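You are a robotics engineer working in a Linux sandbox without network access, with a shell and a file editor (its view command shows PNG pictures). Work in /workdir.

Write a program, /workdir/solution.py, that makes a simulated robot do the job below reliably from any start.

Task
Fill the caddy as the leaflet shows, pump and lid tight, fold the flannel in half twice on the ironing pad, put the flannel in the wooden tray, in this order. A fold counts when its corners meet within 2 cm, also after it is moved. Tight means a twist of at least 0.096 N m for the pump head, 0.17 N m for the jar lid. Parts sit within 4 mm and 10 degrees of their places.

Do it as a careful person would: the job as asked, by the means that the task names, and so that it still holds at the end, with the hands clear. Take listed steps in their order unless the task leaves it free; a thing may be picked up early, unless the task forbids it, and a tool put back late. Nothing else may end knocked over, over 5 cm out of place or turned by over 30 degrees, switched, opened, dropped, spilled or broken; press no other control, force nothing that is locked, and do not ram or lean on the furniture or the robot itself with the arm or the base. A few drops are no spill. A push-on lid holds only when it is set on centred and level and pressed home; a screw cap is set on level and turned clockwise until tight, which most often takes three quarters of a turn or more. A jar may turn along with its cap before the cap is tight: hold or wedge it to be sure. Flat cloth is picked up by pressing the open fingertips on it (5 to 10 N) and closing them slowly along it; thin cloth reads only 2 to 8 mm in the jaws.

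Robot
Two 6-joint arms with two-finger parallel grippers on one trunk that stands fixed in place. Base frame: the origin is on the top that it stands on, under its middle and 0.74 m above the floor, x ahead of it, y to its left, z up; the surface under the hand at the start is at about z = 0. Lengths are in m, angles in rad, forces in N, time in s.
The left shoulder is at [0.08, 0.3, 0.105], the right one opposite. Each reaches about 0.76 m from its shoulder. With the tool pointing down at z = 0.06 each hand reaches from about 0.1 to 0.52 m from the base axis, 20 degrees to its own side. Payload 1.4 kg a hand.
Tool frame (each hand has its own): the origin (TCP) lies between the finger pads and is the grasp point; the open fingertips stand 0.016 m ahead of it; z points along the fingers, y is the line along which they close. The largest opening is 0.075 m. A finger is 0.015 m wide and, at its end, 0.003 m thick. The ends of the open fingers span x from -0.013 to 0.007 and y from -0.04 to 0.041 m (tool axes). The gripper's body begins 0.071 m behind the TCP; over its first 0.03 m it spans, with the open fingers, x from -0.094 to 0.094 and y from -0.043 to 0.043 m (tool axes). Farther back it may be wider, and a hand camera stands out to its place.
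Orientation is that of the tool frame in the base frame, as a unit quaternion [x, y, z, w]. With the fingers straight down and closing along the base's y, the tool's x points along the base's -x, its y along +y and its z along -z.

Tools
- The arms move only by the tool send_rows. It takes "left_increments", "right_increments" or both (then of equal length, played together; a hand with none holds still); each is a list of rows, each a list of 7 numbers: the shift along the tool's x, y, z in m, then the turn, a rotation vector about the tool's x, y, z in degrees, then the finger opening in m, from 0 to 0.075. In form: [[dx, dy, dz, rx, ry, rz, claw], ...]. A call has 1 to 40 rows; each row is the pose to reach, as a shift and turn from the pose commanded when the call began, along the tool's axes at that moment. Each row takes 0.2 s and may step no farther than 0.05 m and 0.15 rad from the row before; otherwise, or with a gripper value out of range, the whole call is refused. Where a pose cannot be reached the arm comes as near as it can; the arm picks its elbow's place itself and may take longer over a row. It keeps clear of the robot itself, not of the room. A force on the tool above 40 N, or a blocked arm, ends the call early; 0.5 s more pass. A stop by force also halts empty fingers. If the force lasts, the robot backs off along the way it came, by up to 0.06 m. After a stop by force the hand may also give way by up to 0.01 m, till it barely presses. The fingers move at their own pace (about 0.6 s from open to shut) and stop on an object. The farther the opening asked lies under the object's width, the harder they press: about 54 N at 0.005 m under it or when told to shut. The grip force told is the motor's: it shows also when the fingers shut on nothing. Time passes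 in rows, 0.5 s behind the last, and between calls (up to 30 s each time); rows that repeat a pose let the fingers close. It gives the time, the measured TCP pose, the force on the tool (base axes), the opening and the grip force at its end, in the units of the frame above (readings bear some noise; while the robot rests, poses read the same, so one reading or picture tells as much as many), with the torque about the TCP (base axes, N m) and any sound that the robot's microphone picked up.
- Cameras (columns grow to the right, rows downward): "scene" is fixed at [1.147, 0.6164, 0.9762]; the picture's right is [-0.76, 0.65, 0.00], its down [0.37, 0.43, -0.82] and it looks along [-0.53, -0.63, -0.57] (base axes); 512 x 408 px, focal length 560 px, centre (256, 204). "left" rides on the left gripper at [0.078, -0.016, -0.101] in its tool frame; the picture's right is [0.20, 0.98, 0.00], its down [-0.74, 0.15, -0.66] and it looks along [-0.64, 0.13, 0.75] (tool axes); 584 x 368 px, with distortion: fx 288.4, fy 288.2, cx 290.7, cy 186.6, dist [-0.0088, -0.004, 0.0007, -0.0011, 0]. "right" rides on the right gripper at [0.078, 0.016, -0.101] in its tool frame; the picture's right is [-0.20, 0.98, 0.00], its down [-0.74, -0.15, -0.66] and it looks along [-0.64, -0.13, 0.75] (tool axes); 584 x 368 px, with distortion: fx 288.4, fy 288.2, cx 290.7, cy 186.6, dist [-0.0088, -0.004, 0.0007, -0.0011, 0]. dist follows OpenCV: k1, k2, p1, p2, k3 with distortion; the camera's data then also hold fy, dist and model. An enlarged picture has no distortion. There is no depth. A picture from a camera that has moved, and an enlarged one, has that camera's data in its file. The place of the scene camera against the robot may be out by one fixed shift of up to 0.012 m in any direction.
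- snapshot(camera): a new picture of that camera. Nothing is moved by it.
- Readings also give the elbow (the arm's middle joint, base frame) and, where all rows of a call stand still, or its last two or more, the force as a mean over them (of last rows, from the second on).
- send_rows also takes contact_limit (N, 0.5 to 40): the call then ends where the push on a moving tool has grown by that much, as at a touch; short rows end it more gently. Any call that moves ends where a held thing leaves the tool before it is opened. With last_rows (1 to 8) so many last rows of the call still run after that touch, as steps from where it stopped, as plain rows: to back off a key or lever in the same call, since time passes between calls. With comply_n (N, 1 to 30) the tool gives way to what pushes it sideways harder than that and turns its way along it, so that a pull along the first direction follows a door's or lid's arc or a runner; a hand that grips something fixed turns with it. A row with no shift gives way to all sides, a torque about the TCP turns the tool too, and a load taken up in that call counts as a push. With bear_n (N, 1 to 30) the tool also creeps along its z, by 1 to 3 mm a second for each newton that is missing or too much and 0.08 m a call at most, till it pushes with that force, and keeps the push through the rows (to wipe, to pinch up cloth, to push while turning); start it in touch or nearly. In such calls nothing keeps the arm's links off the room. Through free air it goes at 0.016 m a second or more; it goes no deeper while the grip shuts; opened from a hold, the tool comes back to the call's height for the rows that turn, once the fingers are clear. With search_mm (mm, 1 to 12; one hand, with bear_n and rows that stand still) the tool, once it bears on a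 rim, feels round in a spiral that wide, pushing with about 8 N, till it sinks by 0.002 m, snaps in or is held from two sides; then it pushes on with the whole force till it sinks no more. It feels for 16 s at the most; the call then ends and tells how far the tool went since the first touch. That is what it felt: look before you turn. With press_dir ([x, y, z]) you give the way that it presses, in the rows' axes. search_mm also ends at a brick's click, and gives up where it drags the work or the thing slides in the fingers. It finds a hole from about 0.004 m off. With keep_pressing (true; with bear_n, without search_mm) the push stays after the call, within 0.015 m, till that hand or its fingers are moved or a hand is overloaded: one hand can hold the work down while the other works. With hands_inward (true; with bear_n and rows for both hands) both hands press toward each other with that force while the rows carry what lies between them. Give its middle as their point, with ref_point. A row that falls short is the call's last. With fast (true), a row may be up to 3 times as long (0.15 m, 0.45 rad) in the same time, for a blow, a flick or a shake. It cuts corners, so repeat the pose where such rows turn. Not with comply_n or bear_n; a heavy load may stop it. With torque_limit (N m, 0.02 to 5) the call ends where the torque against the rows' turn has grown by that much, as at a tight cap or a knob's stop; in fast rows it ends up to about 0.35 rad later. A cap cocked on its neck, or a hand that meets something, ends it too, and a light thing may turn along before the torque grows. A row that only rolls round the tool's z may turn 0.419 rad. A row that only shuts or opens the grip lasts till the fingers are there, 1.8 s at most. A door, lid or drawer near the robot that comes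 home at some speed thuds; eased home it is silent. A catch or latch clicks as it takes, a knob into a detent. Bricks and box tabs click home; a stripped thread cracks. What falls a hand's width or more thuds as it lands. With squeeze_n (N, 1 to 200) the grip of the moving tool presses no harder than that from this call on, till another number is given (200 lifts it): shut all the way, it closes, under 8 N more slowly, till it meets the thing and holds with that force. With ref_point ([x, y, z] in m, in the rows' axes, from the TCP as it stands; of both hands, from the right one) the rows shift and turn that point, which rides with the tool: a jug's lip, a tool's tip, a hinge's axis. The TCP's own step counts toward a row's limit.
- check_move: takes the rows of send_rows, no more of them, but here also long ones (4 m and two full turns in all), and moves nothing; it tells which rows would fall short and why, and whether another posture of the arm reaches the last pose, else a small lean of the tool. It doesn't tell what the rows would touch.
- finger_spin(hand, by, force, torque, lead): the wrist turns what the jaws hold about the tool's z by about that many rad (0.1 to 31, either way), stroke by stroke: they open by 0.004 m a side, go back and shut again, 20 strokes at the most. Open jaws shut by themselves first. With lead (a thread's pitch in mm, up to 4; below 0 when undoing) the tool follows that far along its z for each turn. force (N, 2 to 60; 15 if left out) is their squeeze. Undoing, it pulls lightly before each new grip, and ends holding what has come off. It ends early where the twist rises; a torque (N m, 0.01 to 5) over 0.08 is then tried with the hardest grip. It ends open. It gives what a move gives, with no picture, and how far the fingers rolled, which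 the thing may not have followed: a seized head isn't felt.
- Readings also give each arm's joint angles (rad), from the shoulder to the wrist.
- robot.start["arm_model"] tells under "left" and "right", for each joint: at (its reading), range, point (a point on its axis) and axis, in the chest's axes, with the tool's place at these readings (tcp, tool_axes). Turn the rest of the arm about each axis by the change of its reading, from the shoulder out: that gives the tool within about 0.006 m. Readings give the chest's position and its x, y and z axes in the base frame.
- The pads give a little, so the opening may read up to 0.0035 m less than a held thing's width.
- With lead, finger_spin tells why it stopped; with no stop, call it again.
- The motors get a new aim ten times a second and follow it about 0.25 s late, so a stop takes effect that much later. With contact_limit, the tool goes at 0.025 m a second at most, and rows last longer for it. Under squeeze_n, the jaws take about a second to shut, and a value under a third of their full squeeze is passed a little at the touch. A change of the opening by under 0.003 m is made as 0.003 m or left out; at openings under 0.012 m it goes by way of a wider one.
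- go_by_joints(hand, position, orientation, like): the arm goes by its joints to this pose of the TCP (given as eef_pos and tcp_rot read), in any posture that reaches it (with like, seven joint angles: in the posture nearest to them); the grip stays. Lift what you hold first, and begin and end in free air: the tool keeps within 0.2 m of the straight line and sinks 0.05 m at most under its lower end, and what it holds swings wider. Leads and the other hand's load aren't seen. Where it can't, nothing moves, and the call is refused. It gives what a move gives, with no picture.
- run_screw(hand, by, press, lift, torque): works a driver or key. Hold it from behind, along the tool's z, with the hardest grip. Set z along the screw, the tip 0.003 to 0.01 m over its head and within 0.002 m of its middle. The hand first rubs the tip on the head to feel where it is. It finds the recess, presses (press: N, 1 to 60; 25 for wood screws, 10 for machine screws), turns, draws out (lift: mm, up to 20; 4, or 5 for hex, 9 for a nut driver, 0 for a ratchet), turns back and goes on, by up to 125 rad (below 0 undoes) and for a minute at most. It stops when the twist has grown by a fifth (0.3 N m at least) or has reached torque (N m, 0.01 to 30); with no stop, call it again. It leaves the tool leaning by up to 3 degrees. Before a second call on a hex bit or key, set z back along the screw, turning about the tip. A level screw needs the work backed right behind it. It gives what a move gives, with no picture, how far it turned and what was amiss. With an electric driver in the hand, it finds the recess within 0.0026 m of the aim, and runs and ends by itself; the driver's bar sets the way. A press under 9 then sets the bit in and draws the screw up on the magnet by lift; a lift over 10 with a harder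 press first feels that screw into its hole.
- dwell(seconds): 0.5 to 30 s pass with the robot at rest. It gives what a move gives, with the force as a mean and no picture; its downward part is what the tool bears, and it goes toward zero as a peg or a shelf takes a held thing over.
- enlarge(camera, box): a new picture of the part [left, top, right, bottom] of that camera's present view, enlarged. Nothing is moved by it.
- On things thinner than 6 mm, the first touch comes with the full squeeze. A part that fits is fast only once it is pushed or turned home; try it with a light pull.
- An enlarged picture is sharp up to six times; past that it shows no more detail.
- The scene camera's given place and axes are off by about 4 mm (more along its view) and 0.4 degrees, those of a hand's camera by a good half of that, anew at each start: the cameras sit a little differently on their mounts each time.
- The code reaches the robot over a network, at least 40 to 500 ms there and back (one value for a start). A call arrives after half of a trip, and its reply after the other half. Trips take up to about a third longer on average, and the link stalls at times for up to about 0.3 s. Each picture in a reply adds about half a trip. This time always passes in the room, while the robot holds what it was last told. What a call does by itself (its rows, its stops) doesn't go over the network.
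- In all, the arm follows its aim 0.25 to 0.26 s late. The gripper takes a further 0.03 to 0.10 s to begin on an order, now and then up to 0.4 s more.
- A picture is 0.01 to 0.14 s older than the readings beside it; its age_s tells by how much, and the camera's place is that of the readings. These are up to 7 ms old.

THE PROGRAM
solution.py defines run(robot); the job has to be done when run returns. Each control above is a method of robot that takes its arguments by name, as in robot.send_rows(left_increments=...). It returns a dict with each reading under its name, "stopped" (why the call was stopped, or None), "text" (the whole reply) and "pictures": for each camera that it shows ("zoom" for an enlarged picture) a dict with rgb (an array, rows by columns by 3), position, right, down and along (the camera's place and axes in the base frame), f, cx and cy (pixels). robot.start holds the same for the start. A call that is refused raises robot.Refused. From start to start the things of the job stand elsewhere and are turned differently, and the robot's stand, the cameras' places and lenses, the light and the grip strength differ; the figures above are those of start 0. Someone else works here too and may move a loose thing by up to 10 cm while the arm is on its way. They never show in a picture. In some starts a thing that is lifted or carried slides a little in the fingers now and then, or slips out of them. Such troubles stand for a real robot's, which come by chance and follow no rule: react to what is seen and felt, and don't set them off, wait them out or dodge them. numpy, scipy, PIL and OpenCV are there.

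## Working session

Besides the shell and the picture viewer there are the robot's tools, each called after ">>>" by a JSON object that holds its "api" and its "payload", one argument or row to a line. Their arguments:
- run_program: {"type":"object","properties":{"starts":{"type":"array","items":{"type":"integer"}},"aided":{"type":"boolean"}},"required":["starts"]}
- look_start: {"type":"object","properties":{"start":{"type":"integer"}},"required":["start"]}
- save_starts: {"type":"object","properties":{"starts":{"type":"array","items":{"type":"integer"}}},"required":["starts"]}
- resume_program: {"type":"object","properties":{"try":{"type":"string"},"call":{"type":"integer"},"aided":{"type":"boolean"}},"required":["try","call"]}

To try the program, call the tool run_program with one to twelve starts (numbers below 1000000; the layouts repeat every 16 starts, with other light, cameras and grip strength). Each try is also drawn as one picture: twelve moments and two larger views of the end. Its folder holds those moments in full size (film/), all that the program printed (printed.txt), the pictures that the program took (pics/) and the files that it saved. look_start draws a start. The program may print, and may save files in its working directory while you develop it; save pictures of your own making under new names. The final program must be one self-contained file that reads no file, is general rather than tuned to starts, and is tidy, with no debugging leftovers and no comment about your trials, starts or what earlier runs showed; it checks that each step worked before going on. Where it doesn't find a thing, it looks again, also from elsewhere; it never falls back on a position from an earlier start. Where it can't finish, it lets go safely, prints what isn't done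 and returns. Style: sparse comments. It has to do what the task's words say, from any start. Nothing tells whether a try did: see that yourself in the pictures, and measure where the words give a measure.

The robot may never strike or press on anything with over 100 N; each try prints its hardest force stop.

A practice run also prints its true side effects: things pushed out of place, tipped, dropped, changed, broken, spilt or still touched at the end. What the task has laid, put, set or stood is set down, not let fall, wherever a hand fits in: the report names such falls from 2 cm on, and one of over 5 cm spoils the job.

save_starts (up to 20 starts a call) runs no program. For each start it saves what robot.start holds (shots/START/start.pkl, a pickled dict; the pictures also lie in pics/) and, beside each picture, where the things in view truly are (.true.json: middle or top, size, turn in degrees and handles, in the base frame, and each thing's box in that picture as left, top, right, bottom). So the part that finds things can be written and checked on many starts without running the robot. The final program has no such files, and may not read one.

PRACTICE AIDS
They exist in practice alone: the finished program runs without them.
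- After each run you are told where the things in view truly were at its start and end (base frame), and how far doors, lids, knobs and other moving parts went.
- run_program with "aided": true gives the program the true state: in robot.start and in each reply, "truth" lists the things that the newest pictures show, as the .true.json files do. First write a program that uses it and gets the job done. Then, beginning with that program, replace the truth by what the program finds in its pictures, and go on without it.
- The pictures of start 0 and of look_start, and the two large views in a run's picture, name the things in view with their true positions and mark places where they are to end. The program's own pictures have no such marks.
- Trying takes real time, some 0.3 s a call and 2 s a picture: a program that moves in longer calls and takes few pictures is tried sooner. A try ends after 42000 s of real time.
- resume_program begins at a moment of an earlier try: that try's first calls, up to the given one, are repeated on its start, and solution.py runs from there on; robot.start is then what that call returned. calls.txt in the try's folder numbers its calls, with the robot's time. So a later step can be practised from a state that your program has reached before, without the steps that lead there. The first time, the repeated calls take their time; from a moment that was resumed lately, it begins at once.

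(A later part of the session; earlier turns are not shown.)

View /workdir/dev/v.png

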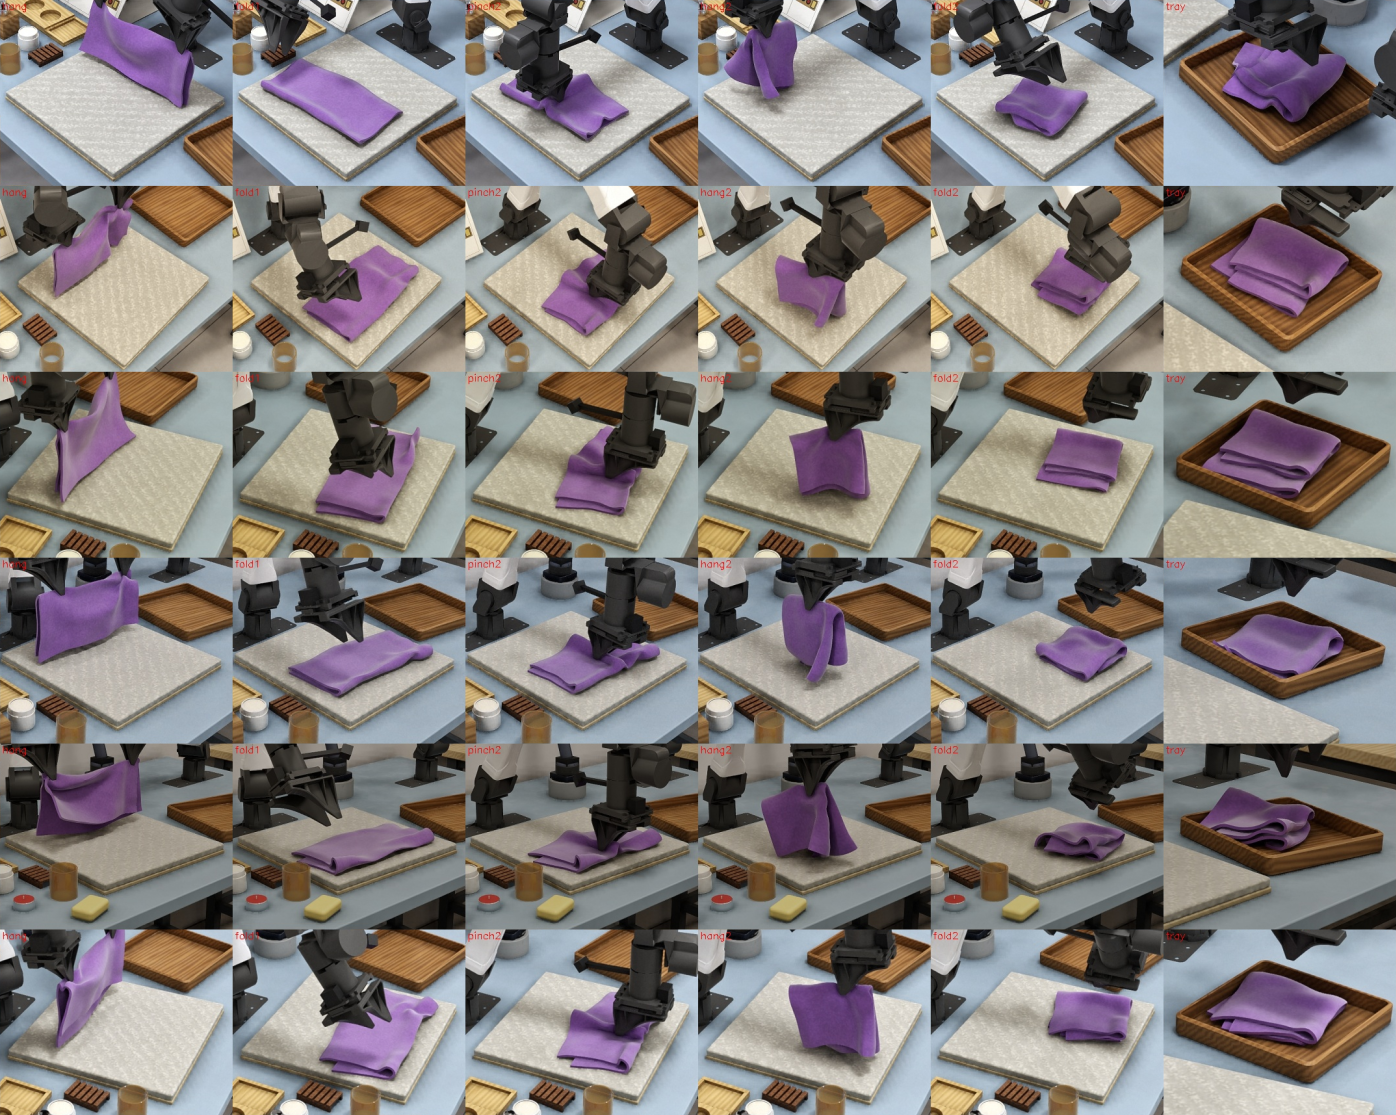

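```bash
cd /workdir; ls; wc -l src/*.py dev/*.py; cat src/p1_geo.py src/p5_arm.py
```

```text
dev
pics
runs
shots
solution.py
src
start0
   107 src/p1_geo.py
   233 src/p2_shapes.py
   114 src/p3_view.py
   224 src/p4_map.py
   257 src/p5_arm.py
   157 src/p6_eyes.py
   252 src/p7_job.py
    71 dev/base0.py
    48 dev/devutil.py
     9 dev/e1.py
    30 dev/e2.py
    31 dev/e3.py
    20 dev/e4.py
    19 dev/e5.py
     6 dev/grid.py
    26 dev/kin.py
     3 dev/lib.py
    25 dev/m1.py
    10 dev/m2.py
    29 dev/m3.py
    20 dev/m4.py
    21 dev/m5.py
    25 dev/m6.py
    18 dev/m7.py
    36 dev/m8.py
    17 dev/meas.py
    14 dev/plot.py
     9 dev/sh.py
    17 dev/sheet.py
    72 dev/shim.py
     8 dev/sub.py
    28 dev/t1.py
    24 dev/t2.py
    26 dev/t3.py
    18 dev/t4.py
    19 dev/t5.py
    34 dev/t6.py
    14 dev/t7.py
    17 dev/t8.py
   218 dev/vis0.py
    24 dev/x1.py
    31 dev/x2.py
    24 dev/x3.py
    77 dev/xc.py
  2482 total
"""Fill the guest caddy, fold the flannel twice and lay it in the wooden tray.

Edge models of the things are fitted to the scene and hand pictures in one filter, which also
learns how far the arms' readings are off. Every move is planned against that map.
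"""
from collections import namedtuple
from functools import cached_property

import cv2
import numpy as np
from numpy.linalg import inv, norm
from scipy.sparse.csgraph import dijkstra
from scipy.spatial import ConvexHull
from scipy.spatial.transform import Rotation

MM = 1e-3
DEG = np.pi / 180
X, Y, Z = np.eye(3)
RANDOM = np.random.default_rng(0)


class Trouble(Exception):
    """A step did not work out."""


# ---------------------------------------------------------------- poses

def unit(v):
    return v / np.maximum(norm(v, axis=-1, keepdims=True), 1e-12)


def wrap(angle, period=2 * np.pi):
    return (angle + period / 2) % period - period / 2


def small(twist):
    """Pose from a shift and a rotation vector."""
    twist = np.asarray(twist, float)
    rows = twist.reshape(-1, 6)
    T = np.tile(np.eye(4), (len(rows), 1, 1))
    T[:, :3, :3] = Rotation.from_rotvec(rows[:, 3:]).as_matrix()
    T[:, :3, 3] = rows[:, :3]
    return T.reshape(*twist.shape[:-1], 4, 4)


def shift(p):
    p = np.asarray(p, float)
    T = np.tile(np.eye(4), (*p.shape[:-1], 1, 1))
    T[..., :3, 3] = p
    return T


def turn(axis, angle):
    return small(np.multiply.outer(angle, np.r_[0, 0, 0, axis]))


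def frame(rotation, p):
    T = shift(p)
    T[:3, :3] = rotation.as_matrix()
    return T


def between(A, B):
    """The twist, in A's axes, that takes A to B."""
    D = inv(A) @ B
    turned = Rotation.from_matrix(D[..., :3, :3].reshape(-1, 3, 3)).as_rotvec()
    return np.concatenate([D[..., :3, 3], turned.reshape(*D.shape[:-2], 3)], -1)


def carry(T, points):
    return points @ np.swapaxes(T[..., :3, :3], -1, -2) + T[..., None, :3, 3]


def adjoint(T):
    R = T[:3, :3]
    return np.block([[R, np.cross(T[:3, 3], R.T).T], [np.zeros((3, 3)), R]])


def place_of(T):
    return T[..., :3, 3]


def yaw_of(T):
    return np.arctan2(T[..., 1, 0] - T[..., 0, 1], T[..., 0, 0] + T[..., 1, 1])


def tilt_of(T):
    return np.arccos(np.clip(T[..., 2, 2], -1, 1))


def upright(T):
    return shift(place_of(T)) @ turn(Z, yaw_of(T))


def raised(T, height):
    return shift(np.multiply.outer(height, Z)) @ T


def aimed(yaw, pitch):
    """Fingers down, then swung out by pitch toward the bearing yaw."""
    return turn(Z, yaw) @ turn(Y, np.pi - np.asarray(pitch))


def spread(shift_sd, turn_sd):
    return np.diag(np.r_[np.broadcast_to(shift_sd, 3) * MM, np.broadcast_to(turn_sd, 3) * DEG] ** 2)


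# ---------------------------------------------------------------- the arms

FINGER_SKIN = np.vstack([skin(piece, step) for piece, step in zip(FINGER, (4, 8, 16))])
FINGER_SLACK = np.interp(FINGER_SKIN[:, 2], (-0.06, 0), (3 * MM, 0))
LINK_SKINS = [(joint, skin(piece, 28)) for joint, piece in LINKS[2:]]
TIP = np.array([-1, 0, 11]) * MM
OPEN = 0.075
MARGIN = 10 * MM


class Arm:
    """Kinematics with the learnt errors of the readings, and moves given as true tool poses."""

    AXES = (Z, Y, Y, Y, X, Z)

    def __init__(self, robot, name, world):
        self.robot, self.name, self.world, self.lens = robot, name, world, name + ' lens'
        self.claw, self.gripping, self.held, self.q = OPEN, False, None, None
        self.measure(robot.start['arm_model'][name], np.array(robot.start['chest position']))
        side = 1 if name == 'right' else -1
        self.body = [np.array(piece) * MM for piece in hand_pieces(side)]
        self.body_skin = np.vstack([skin(piece, 14) for piece in hand_pieces(side)])
        world.arms[name] = self
        world.set(name + ' base', turn(Y, -1.2 * DEG), spread((8, 6, 5), (0.4, 0.3, 0.4)))
        world.set(name + ' offsets', np.zeros(6), np.diag((np.array([0.8, 0.8, 1.8, 2.5, 2.5, 2.8]) * DEG) ** 2))
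        world.set(name + ' sag', np.array([0, 0.07, 0, 0.5, 0.08, 0]) * DEG,
                  np.diag((np.array([0.01, 0.03, 0.1, 0.2, 0.15, 0.01]) * DEG) ** 2))
        world.set(name + ' play', np.eye(4), spread(0.6, 0.12))
        self.take(robot.start)
        self.command = self.reading
        self.mount = inv(self.reading) @ lens_pose(robot.start['pictures'][name])
        world.set(self.lens, self.mount, spread((2, 2, 3), 0.2), name)

    def measure(self, model, chest):
        used = [0, 1, 3, 4, 5, 6]
        point, axis = np.array(model['point'])[used] + chest, np.array(model['axis'])[used]
        tool = frame(Rotation.from_matrix(np.array(model['tool_axes']).T), np.array(model['tcp']) + chest)
        self.foot = np.r_[point[0, :2], point[1, 2]]
        self.lengths = (norm(point[1] - self.foot), norm(point[2] - point[1]), norm(point[3] - point[2]),
                        norm(np.cross(point[4] - point[3], axis[4])))
        self.wrist = carry(inv(tool), point[4:5] + axis[4] * ((point[3] - point[4]) @ axis[4]))[0] * [1, 0, 1]
        q = self.solve(tool)
        sign = np.sign([F[:3, :3] @ a @ b for F, a, b in zip(self.frames(q), self.AXES, axis)])
        reach = np.array(model['range'])[used] - np.array(model['at'])[used, None]
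        self.limits = np.sort(q[:, None] + sign[:, None] * reach)
        self.limits[2, 0] = 0.12

    def frames(self, q):
        out, upper, fore, link = self.lengths
        steps = self.foot, out * X, upper * Z, fore * Z, link * Z, 0 * Z
        T, frames = np.eye(4), []
        for step, axis, angle in zip(steps, self.AXES, np.moveaxis(q, -1, 0)):
            T = T @ shift(step) @ turn(axis, angle)
            frames.append(T)
        return frames + [T @ shift(-self.wrist)]

    def solve(self, T):
        out, upper, fore, link = self.lengths
        W = place_of(T @ shift(self.wrist)) - self.foot
        bearing = np.arctan2(W[..., 1], W[..., 0])
        R = turn(Z, -bearing) @ T
        lean = np.arctan2(R[..., 0, 2], R[..., 2, 2]) % (2 * np.pi)
        r = np.hypot(W[..., 0], W[..., 1]) - out - link * np.sin(lean)
        h = W[..., 2] - link * np.cos(lean)
        elbow = np.arccos(np.clip((r * r + h * h - upper ** 2 - fore ** 2) / (2 * upper * fore), -1, 1))
        shoulder = np.arctan2(r, h) - np.arctan2(fore * np.sin(elbow), upper + fore * np.cos(elbow))
        return np.stack([bearing, shoulder, elbow, lean - shoulder - elbow, -np.arcsin(np.clip(R[..., 1, 2], -1, 1)),
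                         np.arctan2(R[..., 1, 0], R[..., 1, 1])], -1)

    @staticmethod
    def load(q):
        """Rough torque of the arm's weight at each joint."""
        a, b, c = np.moveaxis(np.cumsum(q[..., 1:4], -1), -1, 0)
        wrist = np.sin(c) * (1.1 + 0.55 * np.cos(q[..., 4]))
        elbow = wrist + 5.1 * np.sin(b)
        return np.stack([0 * a, elbow + 8.3 * np.sin(a), elbow, wrist, -0.55 * np.cos(c) * np.sin(q[..., 4]), 0 * a], -1)

    def bend(self, q):
        return self.world.value[self.name + ' offsets'] + self.world.value[self.name + ' sag'] * self.load(q)

    def true_frames(self, q):
        return [self.world.value[self.name + ' base'] @ F for F in self.frames(q + self.bend(q))]

    def locate(self):
        value, slot = self.world.value, self.world.slot
        frames = self.true_frames(self.q)
        T = frames[-1] @ value[self.name + ' play']
        screws = np.array([adjoint(F)[:, 3:] @ axis for F, axis in zip(frames, self.AXES)]).T
        J = np.zeros((6, len(self.world.cov)))
        for part, block in (('base', adjoint(value[self.name + ' base'])), ('offsets', screws),
                            ('sag', screws * self.load(self.q)), ('play', adjoint(T))):
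            J[:, slot[self.name + ' ' + part]] = block
        return T, J

    @property
    def pose(self):
        return self.locate()[0]

    def joints(self, T):
        """The joint readings that put the tool truly at T, and how far they keep from their limits."""
        value = self.world.value
        true = self.solve(inv(value[self.name + ' base']) @ T @ inv(value[self.name + ' play']))
        q = true - self.bend(true - self.bend(true))
        room = np.minimum(q - self.limits[:, 0], self.limits[:, 1] - q).min(-1)
        return q, np.minimum(room, true[..., 2] - self.limits[2, 0])

    @staticmethod
    def fingers(T, width):
        return [T @ np.diag([1, side, 1, 1]) @ shift(width / 2 * Y) for side in (1, -1)]

    def pieces(self, own=False):
        T = self.pose
        pieces = [carry(F, np.array(piece) * MM) for F in self.fingers(T, self.width) for piece in FINGER]
        if own:
            return pieces + [carry(T, self.body[0])]
        frames = self.true_frames(self.q)
        return pieces + [carry(T, piece) for piece in self.body] + [carry(frames[j], piece * MM) for j, piece in LINKS]

    def take(self, reply):
        self.reply = reply
        self.width = reply[self.name + '_gripper_width']
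        self.read(frame(Rotation.from_quat(reply[self.name + '_tcp_rot']), reply[self.name + '_eef_pos']))

    def read(self, reading):
        self.reading, q = reading, self.solve(reading)
        if self.q is not None:
            moved = np.minimum(abs(q - self.q).max() / 0.3, 1)
            self.world.loosen(self.name + ' play', moved * spread(0.5, 0.1))
        self.q = q

    def clearance(self, T, width, allow=None, load=None):
        """For each tool pose, the gap between the arm and all things; below zero where it can't reach."""
        poses = T.reshape(-1, 4, 4)
        q, room = self.joints(poses)
        gap, able = np.minimum(room, 0) - FAR, np.flatnonzero(room > 0.02)
        hand = [carry(F, FINGER_SKIN) for F in self.fingers(np.eye(4), width)] + [self.body_skin]
        slack = [FINGER_SLACK, FINGER_SLACK, np.full(len(self.body_skin), 4 * MM)]
        if load is not None:
            hand, slack = hand + [load], slack + [np.zeros(len(load))]
        slack = np.concatenate(slack + [np.full(len(points), 8 * MM) for _, points in LINK_SKINS])
        for first in range(0, len(able), 300):
            some = able[first:first + 300]
            frames = self.true_frames(q[some])
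            P = [carry(poses[some], np.vstack(hand))] + [carry(frames[j], points) for j, points in LINK_SKINS]
            gap[some] = (self.world.distance(np.concatenate(P, 1), allow or {}) - slack).min(1)
        return gap.reshape(T.shape[:-2])

    def sweep(self, a, b, shares):
        return self.true_frames(a + np.outer(shares, b - a))[-1] @ self.world.value[self.name + ' play']

    def route(self, goal):
        """A clear way to the goal: the shortest through a random road map, checked edge by edge."""
        load = carry(self.world.value[self.held], SHAPES[self.held].skin) if self.held else None
        width = self.width if self.gripping else max(self.width, self.claw)
        ends = np.array([self.pose, goal])
        marks = np.array([[0, 0, 0.016], [0.09, 0, -0.11], [-0.09, 0, -0.08]])
        least = np.clip(self.clearance(ends, width, load=load), -FAR, MARGIN) - MM

        def lacks(T):
            away = norm(carry(T, marks)[:, None] - carry(ends, marks), axis=-1).max(-1)
            need = np.minimum((least + 0.15 * away).min(1), MARGIN)
            free = self.clearance(T, width, load=load)
            return (np.where(free > -FAR, free, np.where(away.min(1) < 0.02, FAR, -1)) < need)

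        def steps(a, b):
            T = carry(self.sweep(a, b, np.linspace(0, 1, 9)), marks)
            return int(norm(np.diff(T, axis=0), axis=-1).max(1).sum() / (12 * MM)) + 2

        nodes, verdicts = np.array([self.q, self.joints(goal)[0]]), {}
        for count in (0, 60, 200, 500):
            share = RANDOM.uniform(-0.3, 1.3, (count, 1)).clip(0, 1)
            q = RANDOM.uniform(0.2, 1, (count, 1)) * RANDOM.normal(0, (0.2, 0.15, 0.2, 0.25, 0.15, 0.5), (count, 6))
            q[:, 1] -= RANDOM.uniform(0.1, 0.5, count)
            if not count:
                share, q = np.repeat([[0], [0.5], [1]], 4, 0), np.outer(np.tile([0.1, 0.2, 0.3, 0.42], 3), -np.eye(6)[1])
            q = np.clip(q + nodes[0] + share * (nodes[1] - nodes[0]), self.limits[:, 0] + 0.1, self.limits[:, 1] - 0.1)
            T = self.true_frames(q)[-1]
            level = tilt_of(T @ self.world.value[self.held]) < 30 * DEG if self.held else True
            nodes = np.vstack([nodes, q[level & ~lacks(T)]])
            cost = norm((nodes[:, None] - nodes) * [2, 2, 1.5, 1, 1, 0.7], axis=-1)
            cost = (cost + 0.15 * cost ** 2 + 0.25) * (1 - np.eye(len(nodes)))
            for (a, b), clear in verdicts.items():
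                cost[a, b] = cost[b, a] = cost[a, b] * clear
            for _ in range(60):
                length, before = dijkstra(cost, indices=1, return_predecessors=True)
                if np.isinf(length[0]):
                    break
                way = [0]
                while way[-1] != 1:
                    way.append(before[way[-1]])
                for a, b in zip(way, way[1:]):
                    if (a, b) not in verdicts:
                        shares = np.linspace(0, 1, steps(nodes[a], nodes[b]) + 1)[1:-1]
                        verdicts[a, b] = not lacks(self.sweep(nodes[a], nodes[b], shares)).any()
                    if not verdicts[a, b]:
                        cost[a, b] = cost[b, a] = 0
                        break
                else:
                    return np.vstack([paced(self.sweep(nodes[a], nodes[b], np.linspace(0, 1, 300)))
                                      for a, b in zip(way, way[1:])])
        raise Trouble('the %s hand finds no clear way' % self.name)

    def rows(self, path, trust=0.3):
        """Rows count from the last command; trust is how much of the present lag behind it is made up for."""
        self.command = self.command @ small(trust * between(self.command, self.reading))
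        steps = between(self.command, self.frames(self.joints(np.array(path))[0])[-1])
        return np.c_[steps[:, :3], steps[:, 3:] / DEG, np.full(len(steps), self.claw)].tolist()

    def moved(self, rows, reply):
        self.take(reply)
        self.command = self.command @ small(np.array(rows[-1][:6]) * ([1] * 3 + [DEG] * 3))
        lag = between(self.command, self.reading)
        if reply['stopped'] or norm(lag[:3]) > 7 * MM or norm(lag[3:]) > 2 * DEG:
            self.command = self.reading

    def send(self, rows, **options):
        self.moved(rows, self.robot.send_rows(**{self.name + '_increments': rows}, **options))
        if 'bear_n' in options:
            self.command = self.reading
        return not self.reply['stopped']

    def follow(self, path, trust=0.3, **options):
        """Sends the poses as rows; tells whether all of them ran."""
        return all(self.send(self.rows(path[i:i + 40], trust * (i == 0)), **options) for i in range(0, len(path), 40))

    def go(self, goal):
        if not self.follow(self.route(goal)):
            raise Trouble('the %s hand was stopped on its way: %s' % (self.name, self.reply['stopped']))

    def glide(self, goal, step=0.03, **options):
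        return self.follow(paced(straight(self.pose, goal), step), **options)

    def settle(self, goal, point=TIP, within=0.5 * MM, tries=6):
        """Creeps up on a pose against the joints' friction, till a point of the tool is there."""
        for _ in range(tries):
            miss = (carry(goal, point[None]) - carry(self.pose, point[None]))[0]
            if norm(miss * [1, 1, 0.5]) < within and norm(between(self.pose, goal)[3:]) < DEG:
                return
            self.glide(goal, trust=0.8)

    def jaws(self, claw, squeeze=None):
        self.claw, self.gripping = float(min(claw, OPEN)), squeeze is not None
        self.send([[0] * 6 + [self.claw]] * 2, **({'squeeze_n': squeeze} if squeeze else {}))


def straight(A, B):
    return A @ small(np.outer(np.linspace(0, 1, 200), between(A, B)))


def paced(poses, step=0.035, angle=0.115):
    """Rows out of a dense run of poses, easing in and out."""
    moves = between(poses[:-1], poses[1:])
    gone = np.r_[0, np.cumsum(np.maximum(norm(moves[:, :3], axis=1) / step, norm(moves[:, 3:], axis=1) / angle))]
    n = int(gone[-1]) + 1 + (gone[-1] > 0.3) + (gone[-1] > 1)
    pace = np.minimum(np.minimum(np.arange(1, n + 1), np.arange(n, 0, -1)) / 2, 1)
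    index = np.searchsorted(gone, gone[-1] * np.cumsum(pace)[:-1] / pace.sum())
    return poses[np.r_[index, -1]]
```

```bash
cd /workdir; cat dev/xc.py dev/x3.py dev/shim.py dev/devutil.py dev/mk.sh dev/last.sh dev/grid.py
```

```text
END=np.array([-1,0,16])*MM
SHOTS=[];W={}
def ctool(p,yaw,lean=0,pitch=0): return shift(p)@turn(Z,yaw*DEG)@turn(X,lean*DEG)@aimed(0,pitch*DEG)@shift(-END)
def to_map():
    w=W['w'];t=W['pad'];T=shift(np.r_[t['top'][:2],0]);P=w['pad']
    return shift(place_of(P)*[1,1,0])@turn(Z,wrap(yaw_of(P)-t['yaw']*DEG,np.pi/2))@inv(T)
def corners(): return carry(to_map(),np.array(STATE['truth']['flannel']['own_corners']))
def keep(rgb,tag):
    im=cv2.resize(rgb[:,:,::-1],(358,286),interpolation=cv2.INTER_AREA);cv2.putText(im,tag,(3,14),0,0.5,(0,0,255),1);SHOTS.append(im)
    cv2.imwrite('shots.jpg',sheet(SHOTS,4))
def I(x): return str((np.array(x)*1000).round().astype(int).tolist()).replace(' ','')
def shot(eyes,tag,c=None,r=.17,h=.1):
    keep(eyes.around(eyes.world['pad'] if c is None else shift(c),r,h).rgb,tag);f=STATE['truth']['flannel']
    log('@',tag,I(corners()),'top',f['top_z'],f['lies_open'])
def hshot(eyes,arm,tag):
    keep(eyes.hand(arm).rgb[:,60:520],tag)
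def play(arms,paths,trust=.3,**o):
    rows=[a.rows(p,trust) for a,p in zip(arms,paths)]
    r=arms[0].robot.send_rows(**{a.name+'_increments':x for a,x in zip(arms,rows)},**o)
    for a,x in zip(arms,rows): a.moved(x,r)
    return not r['stopped']
def tip(arm): return carry(arm.pose,END[None])[0]
def quick(robot):
    world=Map();eyes=Eyes(robot,world);R,L=Arm(robot,'right',world),Arm(robot,'left',world)
    W.update(w=world,pad=STATE['truth']['ironing pad'])
    Caddy(world,eyes,R).survey()
    return world,eyes,R,L
def least_pitch(arm,p,yaw,lean=0,room=.3):
    for pitch in range(0,46,2):
        for s in (1,-1):
            if arm.joints(ctool(p,yaw,lean,s*pitch))[1]>room: return s*pitch
    return 45
def reach(arm,T,room=.15):
    p=carry(T,END[None])[0];ax=unit(np.cross(p-arm.foot,Z))
    C=shift(p)@turn(ax,np.arange(0,50,.5)*DEG)@shift(-p)@T;r=arm.joints(C)[1]
    return C[np.argmax(np.minimum(r,room))]
def posed(T,p): return shift(p-carry(T,END[None])[0])@T
def leaned(T,d,a): return turn(np.cross(d,Z),a*DEG)@T
def yaw_for(arm,p,d):
    b=np.arctan2(*(p-arm.foot)[1::-1]);yaw=wrap(np.arctan2(d[1],d[0])-np.pi/2-b,np.pi)+b
    if abs(d[0])>.8: yaw=wrap(yaw+np.pi/2,np.pi)-np.pi/2
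    return yaw/DEG
def pinch(eyes,arm,p,d,w,force=7,lean=0,need=1.5):
    yaw=yaw_for(arm,p,d);s=np.sign(turn(Z,yaw*DEG)[:3,1]@d)
    for k in range(3):
        T=ctool(p,yaw,s*lean,least_pitch(arm,p,yaw,s*lean))
        arm.claw=w;arm.gripping=False
        if not k: arm.go(raised(T,.04));eyes.look([eyes.hand(arm),eyes.around(eyes.world['pad'],.19)])
        arm.glide(raised(T,.007),8*MM);arm.settle(raised(T,.006),END,.7*MM,2)
        pd=lambda:(-arm.command[2,:3]).tolist()
        arm.send([[0]*6+[w]]*8,bear_n=force,press_dir=pd(),squeeze_n=40)
        a=tip(arm);arm.claw=0;arm.gripping=True;slope=arm.pose[2,1]*w*s
        for j in range(5):
            if arm.send([[0]*7]*2,bear_n=force,press_dir=pd()): break
        log('@',arm.name,'at',I(a-p),'slope',I(slope),'drift',I(tip(arm)-a),'w %.1f'%(arm.width*1000))
        if arm.width>need*MM: return
        arm.jaws(w);arm.glide(raised(arm.pose,.025));arm.command=arm.reading
def through(arms,goals,step=.015):
    "goals: per arm list of poses"
    paths=[[] for a in arms];prev=[a.pose for a in arms]
    for G in zip(*goals):
        n=max(int(max(norm(carry(g,END[None])-carry(p,END[None]))/step,norm(between(p,g)[3:])/.07))+1 for p,g in zip(prev,G))
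        for a,P,p,g in zip(arms,paths,prev,G):
            e0,e1=carry(p,END[None])[0],carry(g,END[None])[0]
            P+=[reach(a,posed(p@small(t*between(p,g)),e0+t*(e1-e0))) for t in np.linspace(0,1,n+1)[1:]]
        prev=G
    return play(arms,paths)
def lift(arms,h=.035):
    through(arms,[[raised(a.pose,h)] for a in arms],.012)
    for a in arms: a.command=a.reading
def drop(arms,d,w=.035):
    for a in arms: a.claw=w;a.gripping=False
    play(arms,[[a.pose]*3 for a in arms])
    through(arms,[[shift(-.03*a.pose[:3,2]+.01*Z)@a.pose,shift(-.03*a.pose[:3,2]+.05*Z)@a.pose] for a in arms],.012)
def variant(): return {324:0,297:1,319:2,293:3,310:4,309:5,305:6,294:7}[int(round(STATE['truth']['flannel']['centre'][0]*1000))]
def spreadof(u):
    c=corners();v=np.cross(Z,u);return I([[(k-c[3])@u,(k-c[3])@v,k[2]-.025] for k in c[:3]])
def experiment(robot):
    world,eyes,R,L=quick(robot);V=variant();shot(eyes,'start')
    c=corners();c[:,2]=.026
    u=unit(c[0]-c[3]+c[1]-c[2]);v=np.cross(Z,u);inset=(.025,.045)[V%2];lean=(35,35,20,20,35,35)[V];w=(.06,.06,.06,.06,.07,.07)[V]
    pinch(eyes,R,(c[0]+c[3])/2+inset*v,u,w);pinch(eyes,L,(c[1]+c[2])/2-inset*v,u,w);shot(eyes,'pinched V%d'%V)
    c=corners();log('@ asym',I([(c[0]+c[3]-2*tip(R))@u,(c[1]+c[2]-2*tip(L))@u]))
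    A=(R,L);T0=[a.pose for a in A];p0=[tip(a)*[1,1,0] for a in A];lift(A)
    mid=(p0[0]+p0[1])/2;p0=[mid+v*((p-mid)@v) for p in p0]
    through(A,[[posed(T,p+.16*Z+s*.005*v),posed(T,p-.07*u+.16*Z+s*.004*v)] for T,p,s in zip(T0,p0,(1,-1))]);shot(eyes,'hang');log('@ hang',spreadof(u))
    through(A,[[posed(leaned(T,u,lean),p+.075*u+.042*Z+s*.002*v),posed(leaned(T,u,lean),p+.10*u+.036*Z+s*.002*v)] for T,p,s in zip(T0,p0,(1,-1))]);shot(eyes,'laid')
    drop(A,u);L.go(ctool([.25,.3,.12],0));shot(eyes,'fold1');ckpt(eyes)
    c=corners();log('@ FOLD1',I([[(c[i]-c[j])@u,(c[i]-c[j])@v] for i,j in((0,3),(1,2))]))
    c[:,2]=.031;v=unit(c[1]+c[2]-c[0]-c[3]);u=np.cross(v,Z)
    pinch(eyes,R,c.mean(0)+.07*u,v,.07,9);shot(eyes,'pinch2');c=corners();log('@ asym',I([(c[0]+c[1]-2*tip(R))@v,(c[3]+c[2]-2*tip(R))@v]))
    A=(R,);T=R.pose;p=tip(R)*[1,1,0];lift(A)
    through(A,[[posed(T,p+.16*Z),posed(T,p-.07*v+.16*Z)]]);shot(eyes,'hang2');log('@ hang',spreadof(u))
    through(A,[[posed(leaned(T,v,lean),p+.075*v+.048*Z),posed(leaned(T,v,lean),p+.10*v+.042*Z)]])
    drop(A,v,.045);shot(eyes,'fold2');log('@ FOLD2',spreadof(u));ckpt(eyes)
    c=corners();p=c.mean(0)+.07*u+(.138-.032)*v;p[2]=.042
    pinch(eyes,R,p,-v,.075,10,7);shot(eyes,'pinch3');T=R.pose;p=tip(R);lift(A)
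    tray=place_of(world['tray']);bear=np.arctan2(*(tray-p)[1::-1]);t=yaw_of(world['tray']);t=bear+wrap(t-bear,np.pi/2);f=turn(Z,t)[:3,0]
    T=leaned(turn(Z,wrap(t-np.arctan2(v[1],v[0])))@T,f,25)
    through(A,[[posed(T,tray-.09*f+.085*Z),posed(T,tray-.03*f+.06*Z),posed(T,tray+.01*f+.03*Z),posed(T,tray+.04*f+.025*Z)]]);shot(eyes,'in',tray,.12,.03)
    drop(A,f,.055);shot(eyes,'tray',tray,.12,.03);log('@ TRAY',spreadof(np.cross(f,Z)))

# ======== dev shim
import os, sys, time, pickle, traceback
LOG=open('log.txt','w');STATE=dict(calls=0,truth={},t=0,pic=0)
def log(*a):
    print('[%d %.0f]'%(STATE['calls'],STATE['t']),*a,file=LOG,flush=True)
class Spy:
    def __init__(s,robot): s.r=robot;s.start=robot.start;s.Refused=robot.Refused;s.note(robot.start)
    def note(s,r):
        if r.get('truth'):
            for t in r['truth']: STATE['truth'][t['name']]=t
        STATE['t']=r.get('time',STATE['t'])
    def __getattr__(s,n):
        f=getattr(s.r,n)
        def g(**k):
            r=f(**k);STATE['calls']+=1;s.note(r)
            for c,p in (r.get('pictures') or {}).items(): p['file']=os.path.abspath('pics/%03d_%s.png'%(STATE['calls'],c));p['call']=STATE['calls']
            if n not in('snapshot','enlarge'):
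                hs=[h for h in('left','right') if h+'_increments' in k] or [k.get('hand','right')]
                rows=k.get(hs[0]+'_increments',[])
                extra=[l for l in r['text'].split('\n') if not l.startswith(('left_','right_','time','chest','right joints allow','left joints allow'))]
                log('  ',n,len(rows),{a:(np.round(b,2).tolist() if isinstance(b,list) else b) for a,b in k.items() if 'incr' not in a},
                    *['%s p%s F%s M%s w%.1f g%.0f'%(h[0],(np.array(r[h+'_eef_pos'])*1000).round(1),np.array(r[h+'_wrist_force']),np.array(r[h+'_torque']),r[h+'_gripper_width']*1000,r[h+'_gripper_force']) for h in hs],r['stopped'] or '',' | '.join(extra)[:400])
            return r
        return g
def errors(w):
    out=[]
    for t in STATE['truth'].values():
        n=NAMES.get(t['name'],'pump' if t['name']=='pump head' else None)
        if n in w.things and n not in('leaflet','pad','tray'):
            h={'pump':0}.get(n,t['size'][2]/2);c=carry(w[n],h*Z[None])[0];e=(c-t['centre'])*1000
            if n=='pump': e[2]=(w[n][2,3]+0.040-t['foot_top_z'][1])*1000;e[:2]=0
            if norm(e)>2.5: out.append('%s%s'%(n,e.round(0).astype(int)))
    return ' '.join(out)
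_vinit=View.__init__
def vinit(s,p,c): _vinit(s,p,c);s.picture=p
View.__init__=vinit
def ckpt(eyes,tag=''):
    pickle.dump(dict(state_of(eyes),whole=eyes.whole.picture,S=STATE),open('ckpt%d.pkl'%STATE['calls'],'wb'));log('CKPT',STATE['calls'],tag)
def resume(robot,path):
    d=pickle.load(open(path,'rb'));STATE.update(d['S'])
    return rebuild(d,robot,d['whole'])
def tr(*names):
    return ' '.join('%s%s y%.0f t%.0f'%(n.split()[-1],(np.array(t['centre'])*1000).round().astype(int),t['yaw'],t['tilt']) for n,t in STATE['truth'].items() if any(k in n for k in names))
_look=Eyes.look
def look(self,views):
    pickle.dump(dict(state=state_of(self),truth=STATE['truth'],views=[(v.camera,{k:x for k,x in v.picture.items() if k!='rgb'}) for v in views]),open('look%03d.pkl'%(STATE['pic']+1),'wb'))
    t0=time.process_time();m=_look(self,views);w=self.world
    held=[a.held for a in w.arms.values() if a.held]
    STATE['pic']+=1
    log('look#%d'%STATE['pic'],'cpu %.1f'%(time.process_time()-t0),'MOVED %s'%list(m) if m else '',' || '.join(' '.join('%s%.0f'%(n[:3],10*a.mean()) for n,a in v.match.items()) for v in views),'ERR',errors(w))
    cv2.imwrite('look%03d.jpg'%STATE['pic'],sheet([draw(w,v,1.3) for v in views[:2]],2),[cv2.IMWRITE_JPEG_QUALITY,85])
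    return m
Eyes.look=look
def traced(cls,*names):
    for n in names:
        def mk(n,f):
            def g(self,*a,**k):
                t0=time.process_time();log('>',n,*[x for x in a if isinstance(x,(str,float,int))]);r=f(self,*a,**k)
                show=lambda x:('Grip(m%.1f pitch%.0f yaw%.0f side%d way%s)'%(x.merit*1000,x.pitch/DEG,np.degrees(np.arctan2(-x.tool[0,1],x.tool[1,1])),x.side,x.way.round(1)) if isinstance(x,Grip) else ' '.join(map(show,x)) if isinstance(x,tuple) else str(place_of(x)) if isinstance(x,np.ndarray) and x.shape==(4,4) else str(x))
                log('<',n,show(r),'cpu %.1f'%(time.process_time()-t0))
                if n in('survey','install','bring'): ckpt(self.eyes,n)
                return r
            return g
        if hasattr(cls,n): setattr(cls,n,mk(n,getattr(cls,n)))
traced(Caddy,'survey','plan','grasp','sweep','bring','release','install')
traced(Eyes,'find_nozzle')
_run=run
def run(robot):
    try: globals().get('experiment',_run)(Spy(robot))
    except Exception:
        log(traceback.format_exc());print(traceback.format_exc()[-600:])
import pickle,time,glob
np.set_printoptions(precision=4,suppress=True,linewidth=200)
NAMES={'dispenser bottle':'bottle','hand cream jar':'jar','tealight holder':'holder','red tealight':'tealight','amber glass shade':'shade','soap dish':'dish','slatted soap rest':'rest','honey soap':'soap','jar lid':'lid','bamboo caddy':'caddy','pump block':'block','ironing pad':'pad','wooden tray':'tray','caddy leaflet':'leaflet'}
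def truth_poses(things):
    P={}
    for t in things:
        n=NAMES.get(t['name'])
        if n:
            c=t.get('centre',t.get('top'));P[n]=shift([c[0],c[1],0])@turn(Z,np.radians(t['yaw']-(90 if n in('caddy','leaflet') else 0)))
        if n=='block': P['pump']=shift([c[0],c[1],0.054])@turn(Z,np.radians(t['yaw']-90))
    return P
def draw(w,view,sc=1.5,mask=True):
    im=cv2.resize(view.rgb[:,:,::-1],None,fx=sc,fy=sc,interpolation=cv2.INTER_CUBIC)
    im=(255*(im/255.)**0.8).astype(np.uint8)
    if mask:
        cs=cv2.findContours(view.mask.astype(np.uint8),cv2.RETR_LIST,cv2.CHAIN_APPROX_NONE)[0]
        cv2.drawContours(im,[((c+0.5)*sc).astype(np.int32) for c in cs],-1,(255,255,0),1)
    if not hasattr(view,'seen'): view.seen=w.in_sight(view)
    for name,shape,index,T,J in w.models(view):
        uv=view.project(carry(T,shape.outline(place_of(inv(T)@view.T),index)))
        m=getattr(view,'match',{}).get(name);m=np.ones(len(uv)) if m is None or len(m)!=len(uv) else m
        for u,k in zip(uv,m): cv2.circle(im,tuple((((u+0.5)*sc-0.5)*8).round().astype(int)),7,(0,255,0) if k>0.5 else (255,0,255),-1,cv2.LINE_AA,3)
    return im
def sheet(ims,cols):
    h=max(i.shape[0] for i in ims);w=max(i.shape[1] for i in ims);rows=-(-len(ims)//cols)
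    S=np.zeros((rows*h,cols*w,3),np.uint8)
    for k,i in enumerate(ims): S[k//cols*h:k//cols*h+i.shape[0],k%cols*w:k%cols*w+i.shape[1]]=i
    return S
class Fake:
    def __init__(s,start): s.start=start

def state_of(eyes):
    w=eyes.world
    return dict(world={k:v for k,v in vars(w).items() if k!='arms'},eyes={k:v for k,v in vars(eyes).items() if k not in('robot','world','whole')},
        arms={n:{k:({a:b for a,b in v.items() if a!='pictures'} if k=='reply' else v) for k,v in vars(a).items() if k not in('robot','world','body_skin')} for n,a in w.arms.items()})
def rebuild(d,robot=None,whole=None):
    w=Map();vars(w).update(d['world'])
    e=Eyes.__new__(Eyes);vars(e).update(d['eyes'],robot=robot,world=w,whole=whole and View(whole,'scene'))
    for n,v in d['arms'].items():
        a=Arm.__new__(Arm);vars(a).update(v,robot=robot,world=w,body_skin=np.vstack([skin(p,14) for p in hand_pieces(1 if n=='right' else -1)]));w.arms[n]=a
    return w,e,w.arms['right'],w.arms['left']
def load_look(folder,k):
    d=pickle.load(open('%s/look%03d.pkl'%(folder,k),'rb'));w,e,R,L=rebuild(d['state'])
    vs=[]
    for c,p in d['views']:
        fs=sorted(glob.glob(folder+'/pics/%03d_%s.png'%(p.get('call',0),'zoom' if 'zoom' in p.get('file','') else c.split()[0])))
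        p['rgb']=cv2.imread(fs[0])[:,:,::-1];vs.append(View(p,c))
    return w,e,R,L,vs,d['truth']
#!/bin/bash
cd /workdir; cat src/p*.py "$@" > solution.py; python -c "import ast;ast.parse(open('solution.py').read())"
#!/bin/bash
cd /workdir; date; d=$(ls -d runs/* | tail -1); cp $d/shots.jpg dev/s.jpg; grep -E "${1:-stopped|Trace|Error|CKPT}" $d/log.txt | cut -c1-${2:-260}
import cv2,numpy as np,sys,glob
rows=[];sc=float(sys.argv[2])
for d in sorted(glob.glob('/workdir/runs/%s_*'%sys.argv[1]),key=lambda s:int(s.split('start')[1])):
    im=cv2.imread(d+'/shots.jpg');im=np.pad(im,((0,2000),(0,0),(0,0)));c=lambda k:im[k//4*286:k//4*286+286,k%4*358:k%4*358+358]
    rows.append(np.hstack([c(int(k)) for k in sys.argv[3:]]))
cv2.imwrite('dev/v.png',cv2.resize(np.vstack(rows),None,fx=sc,fy=sc,interpolation=cv2.INTER_AREA))
```

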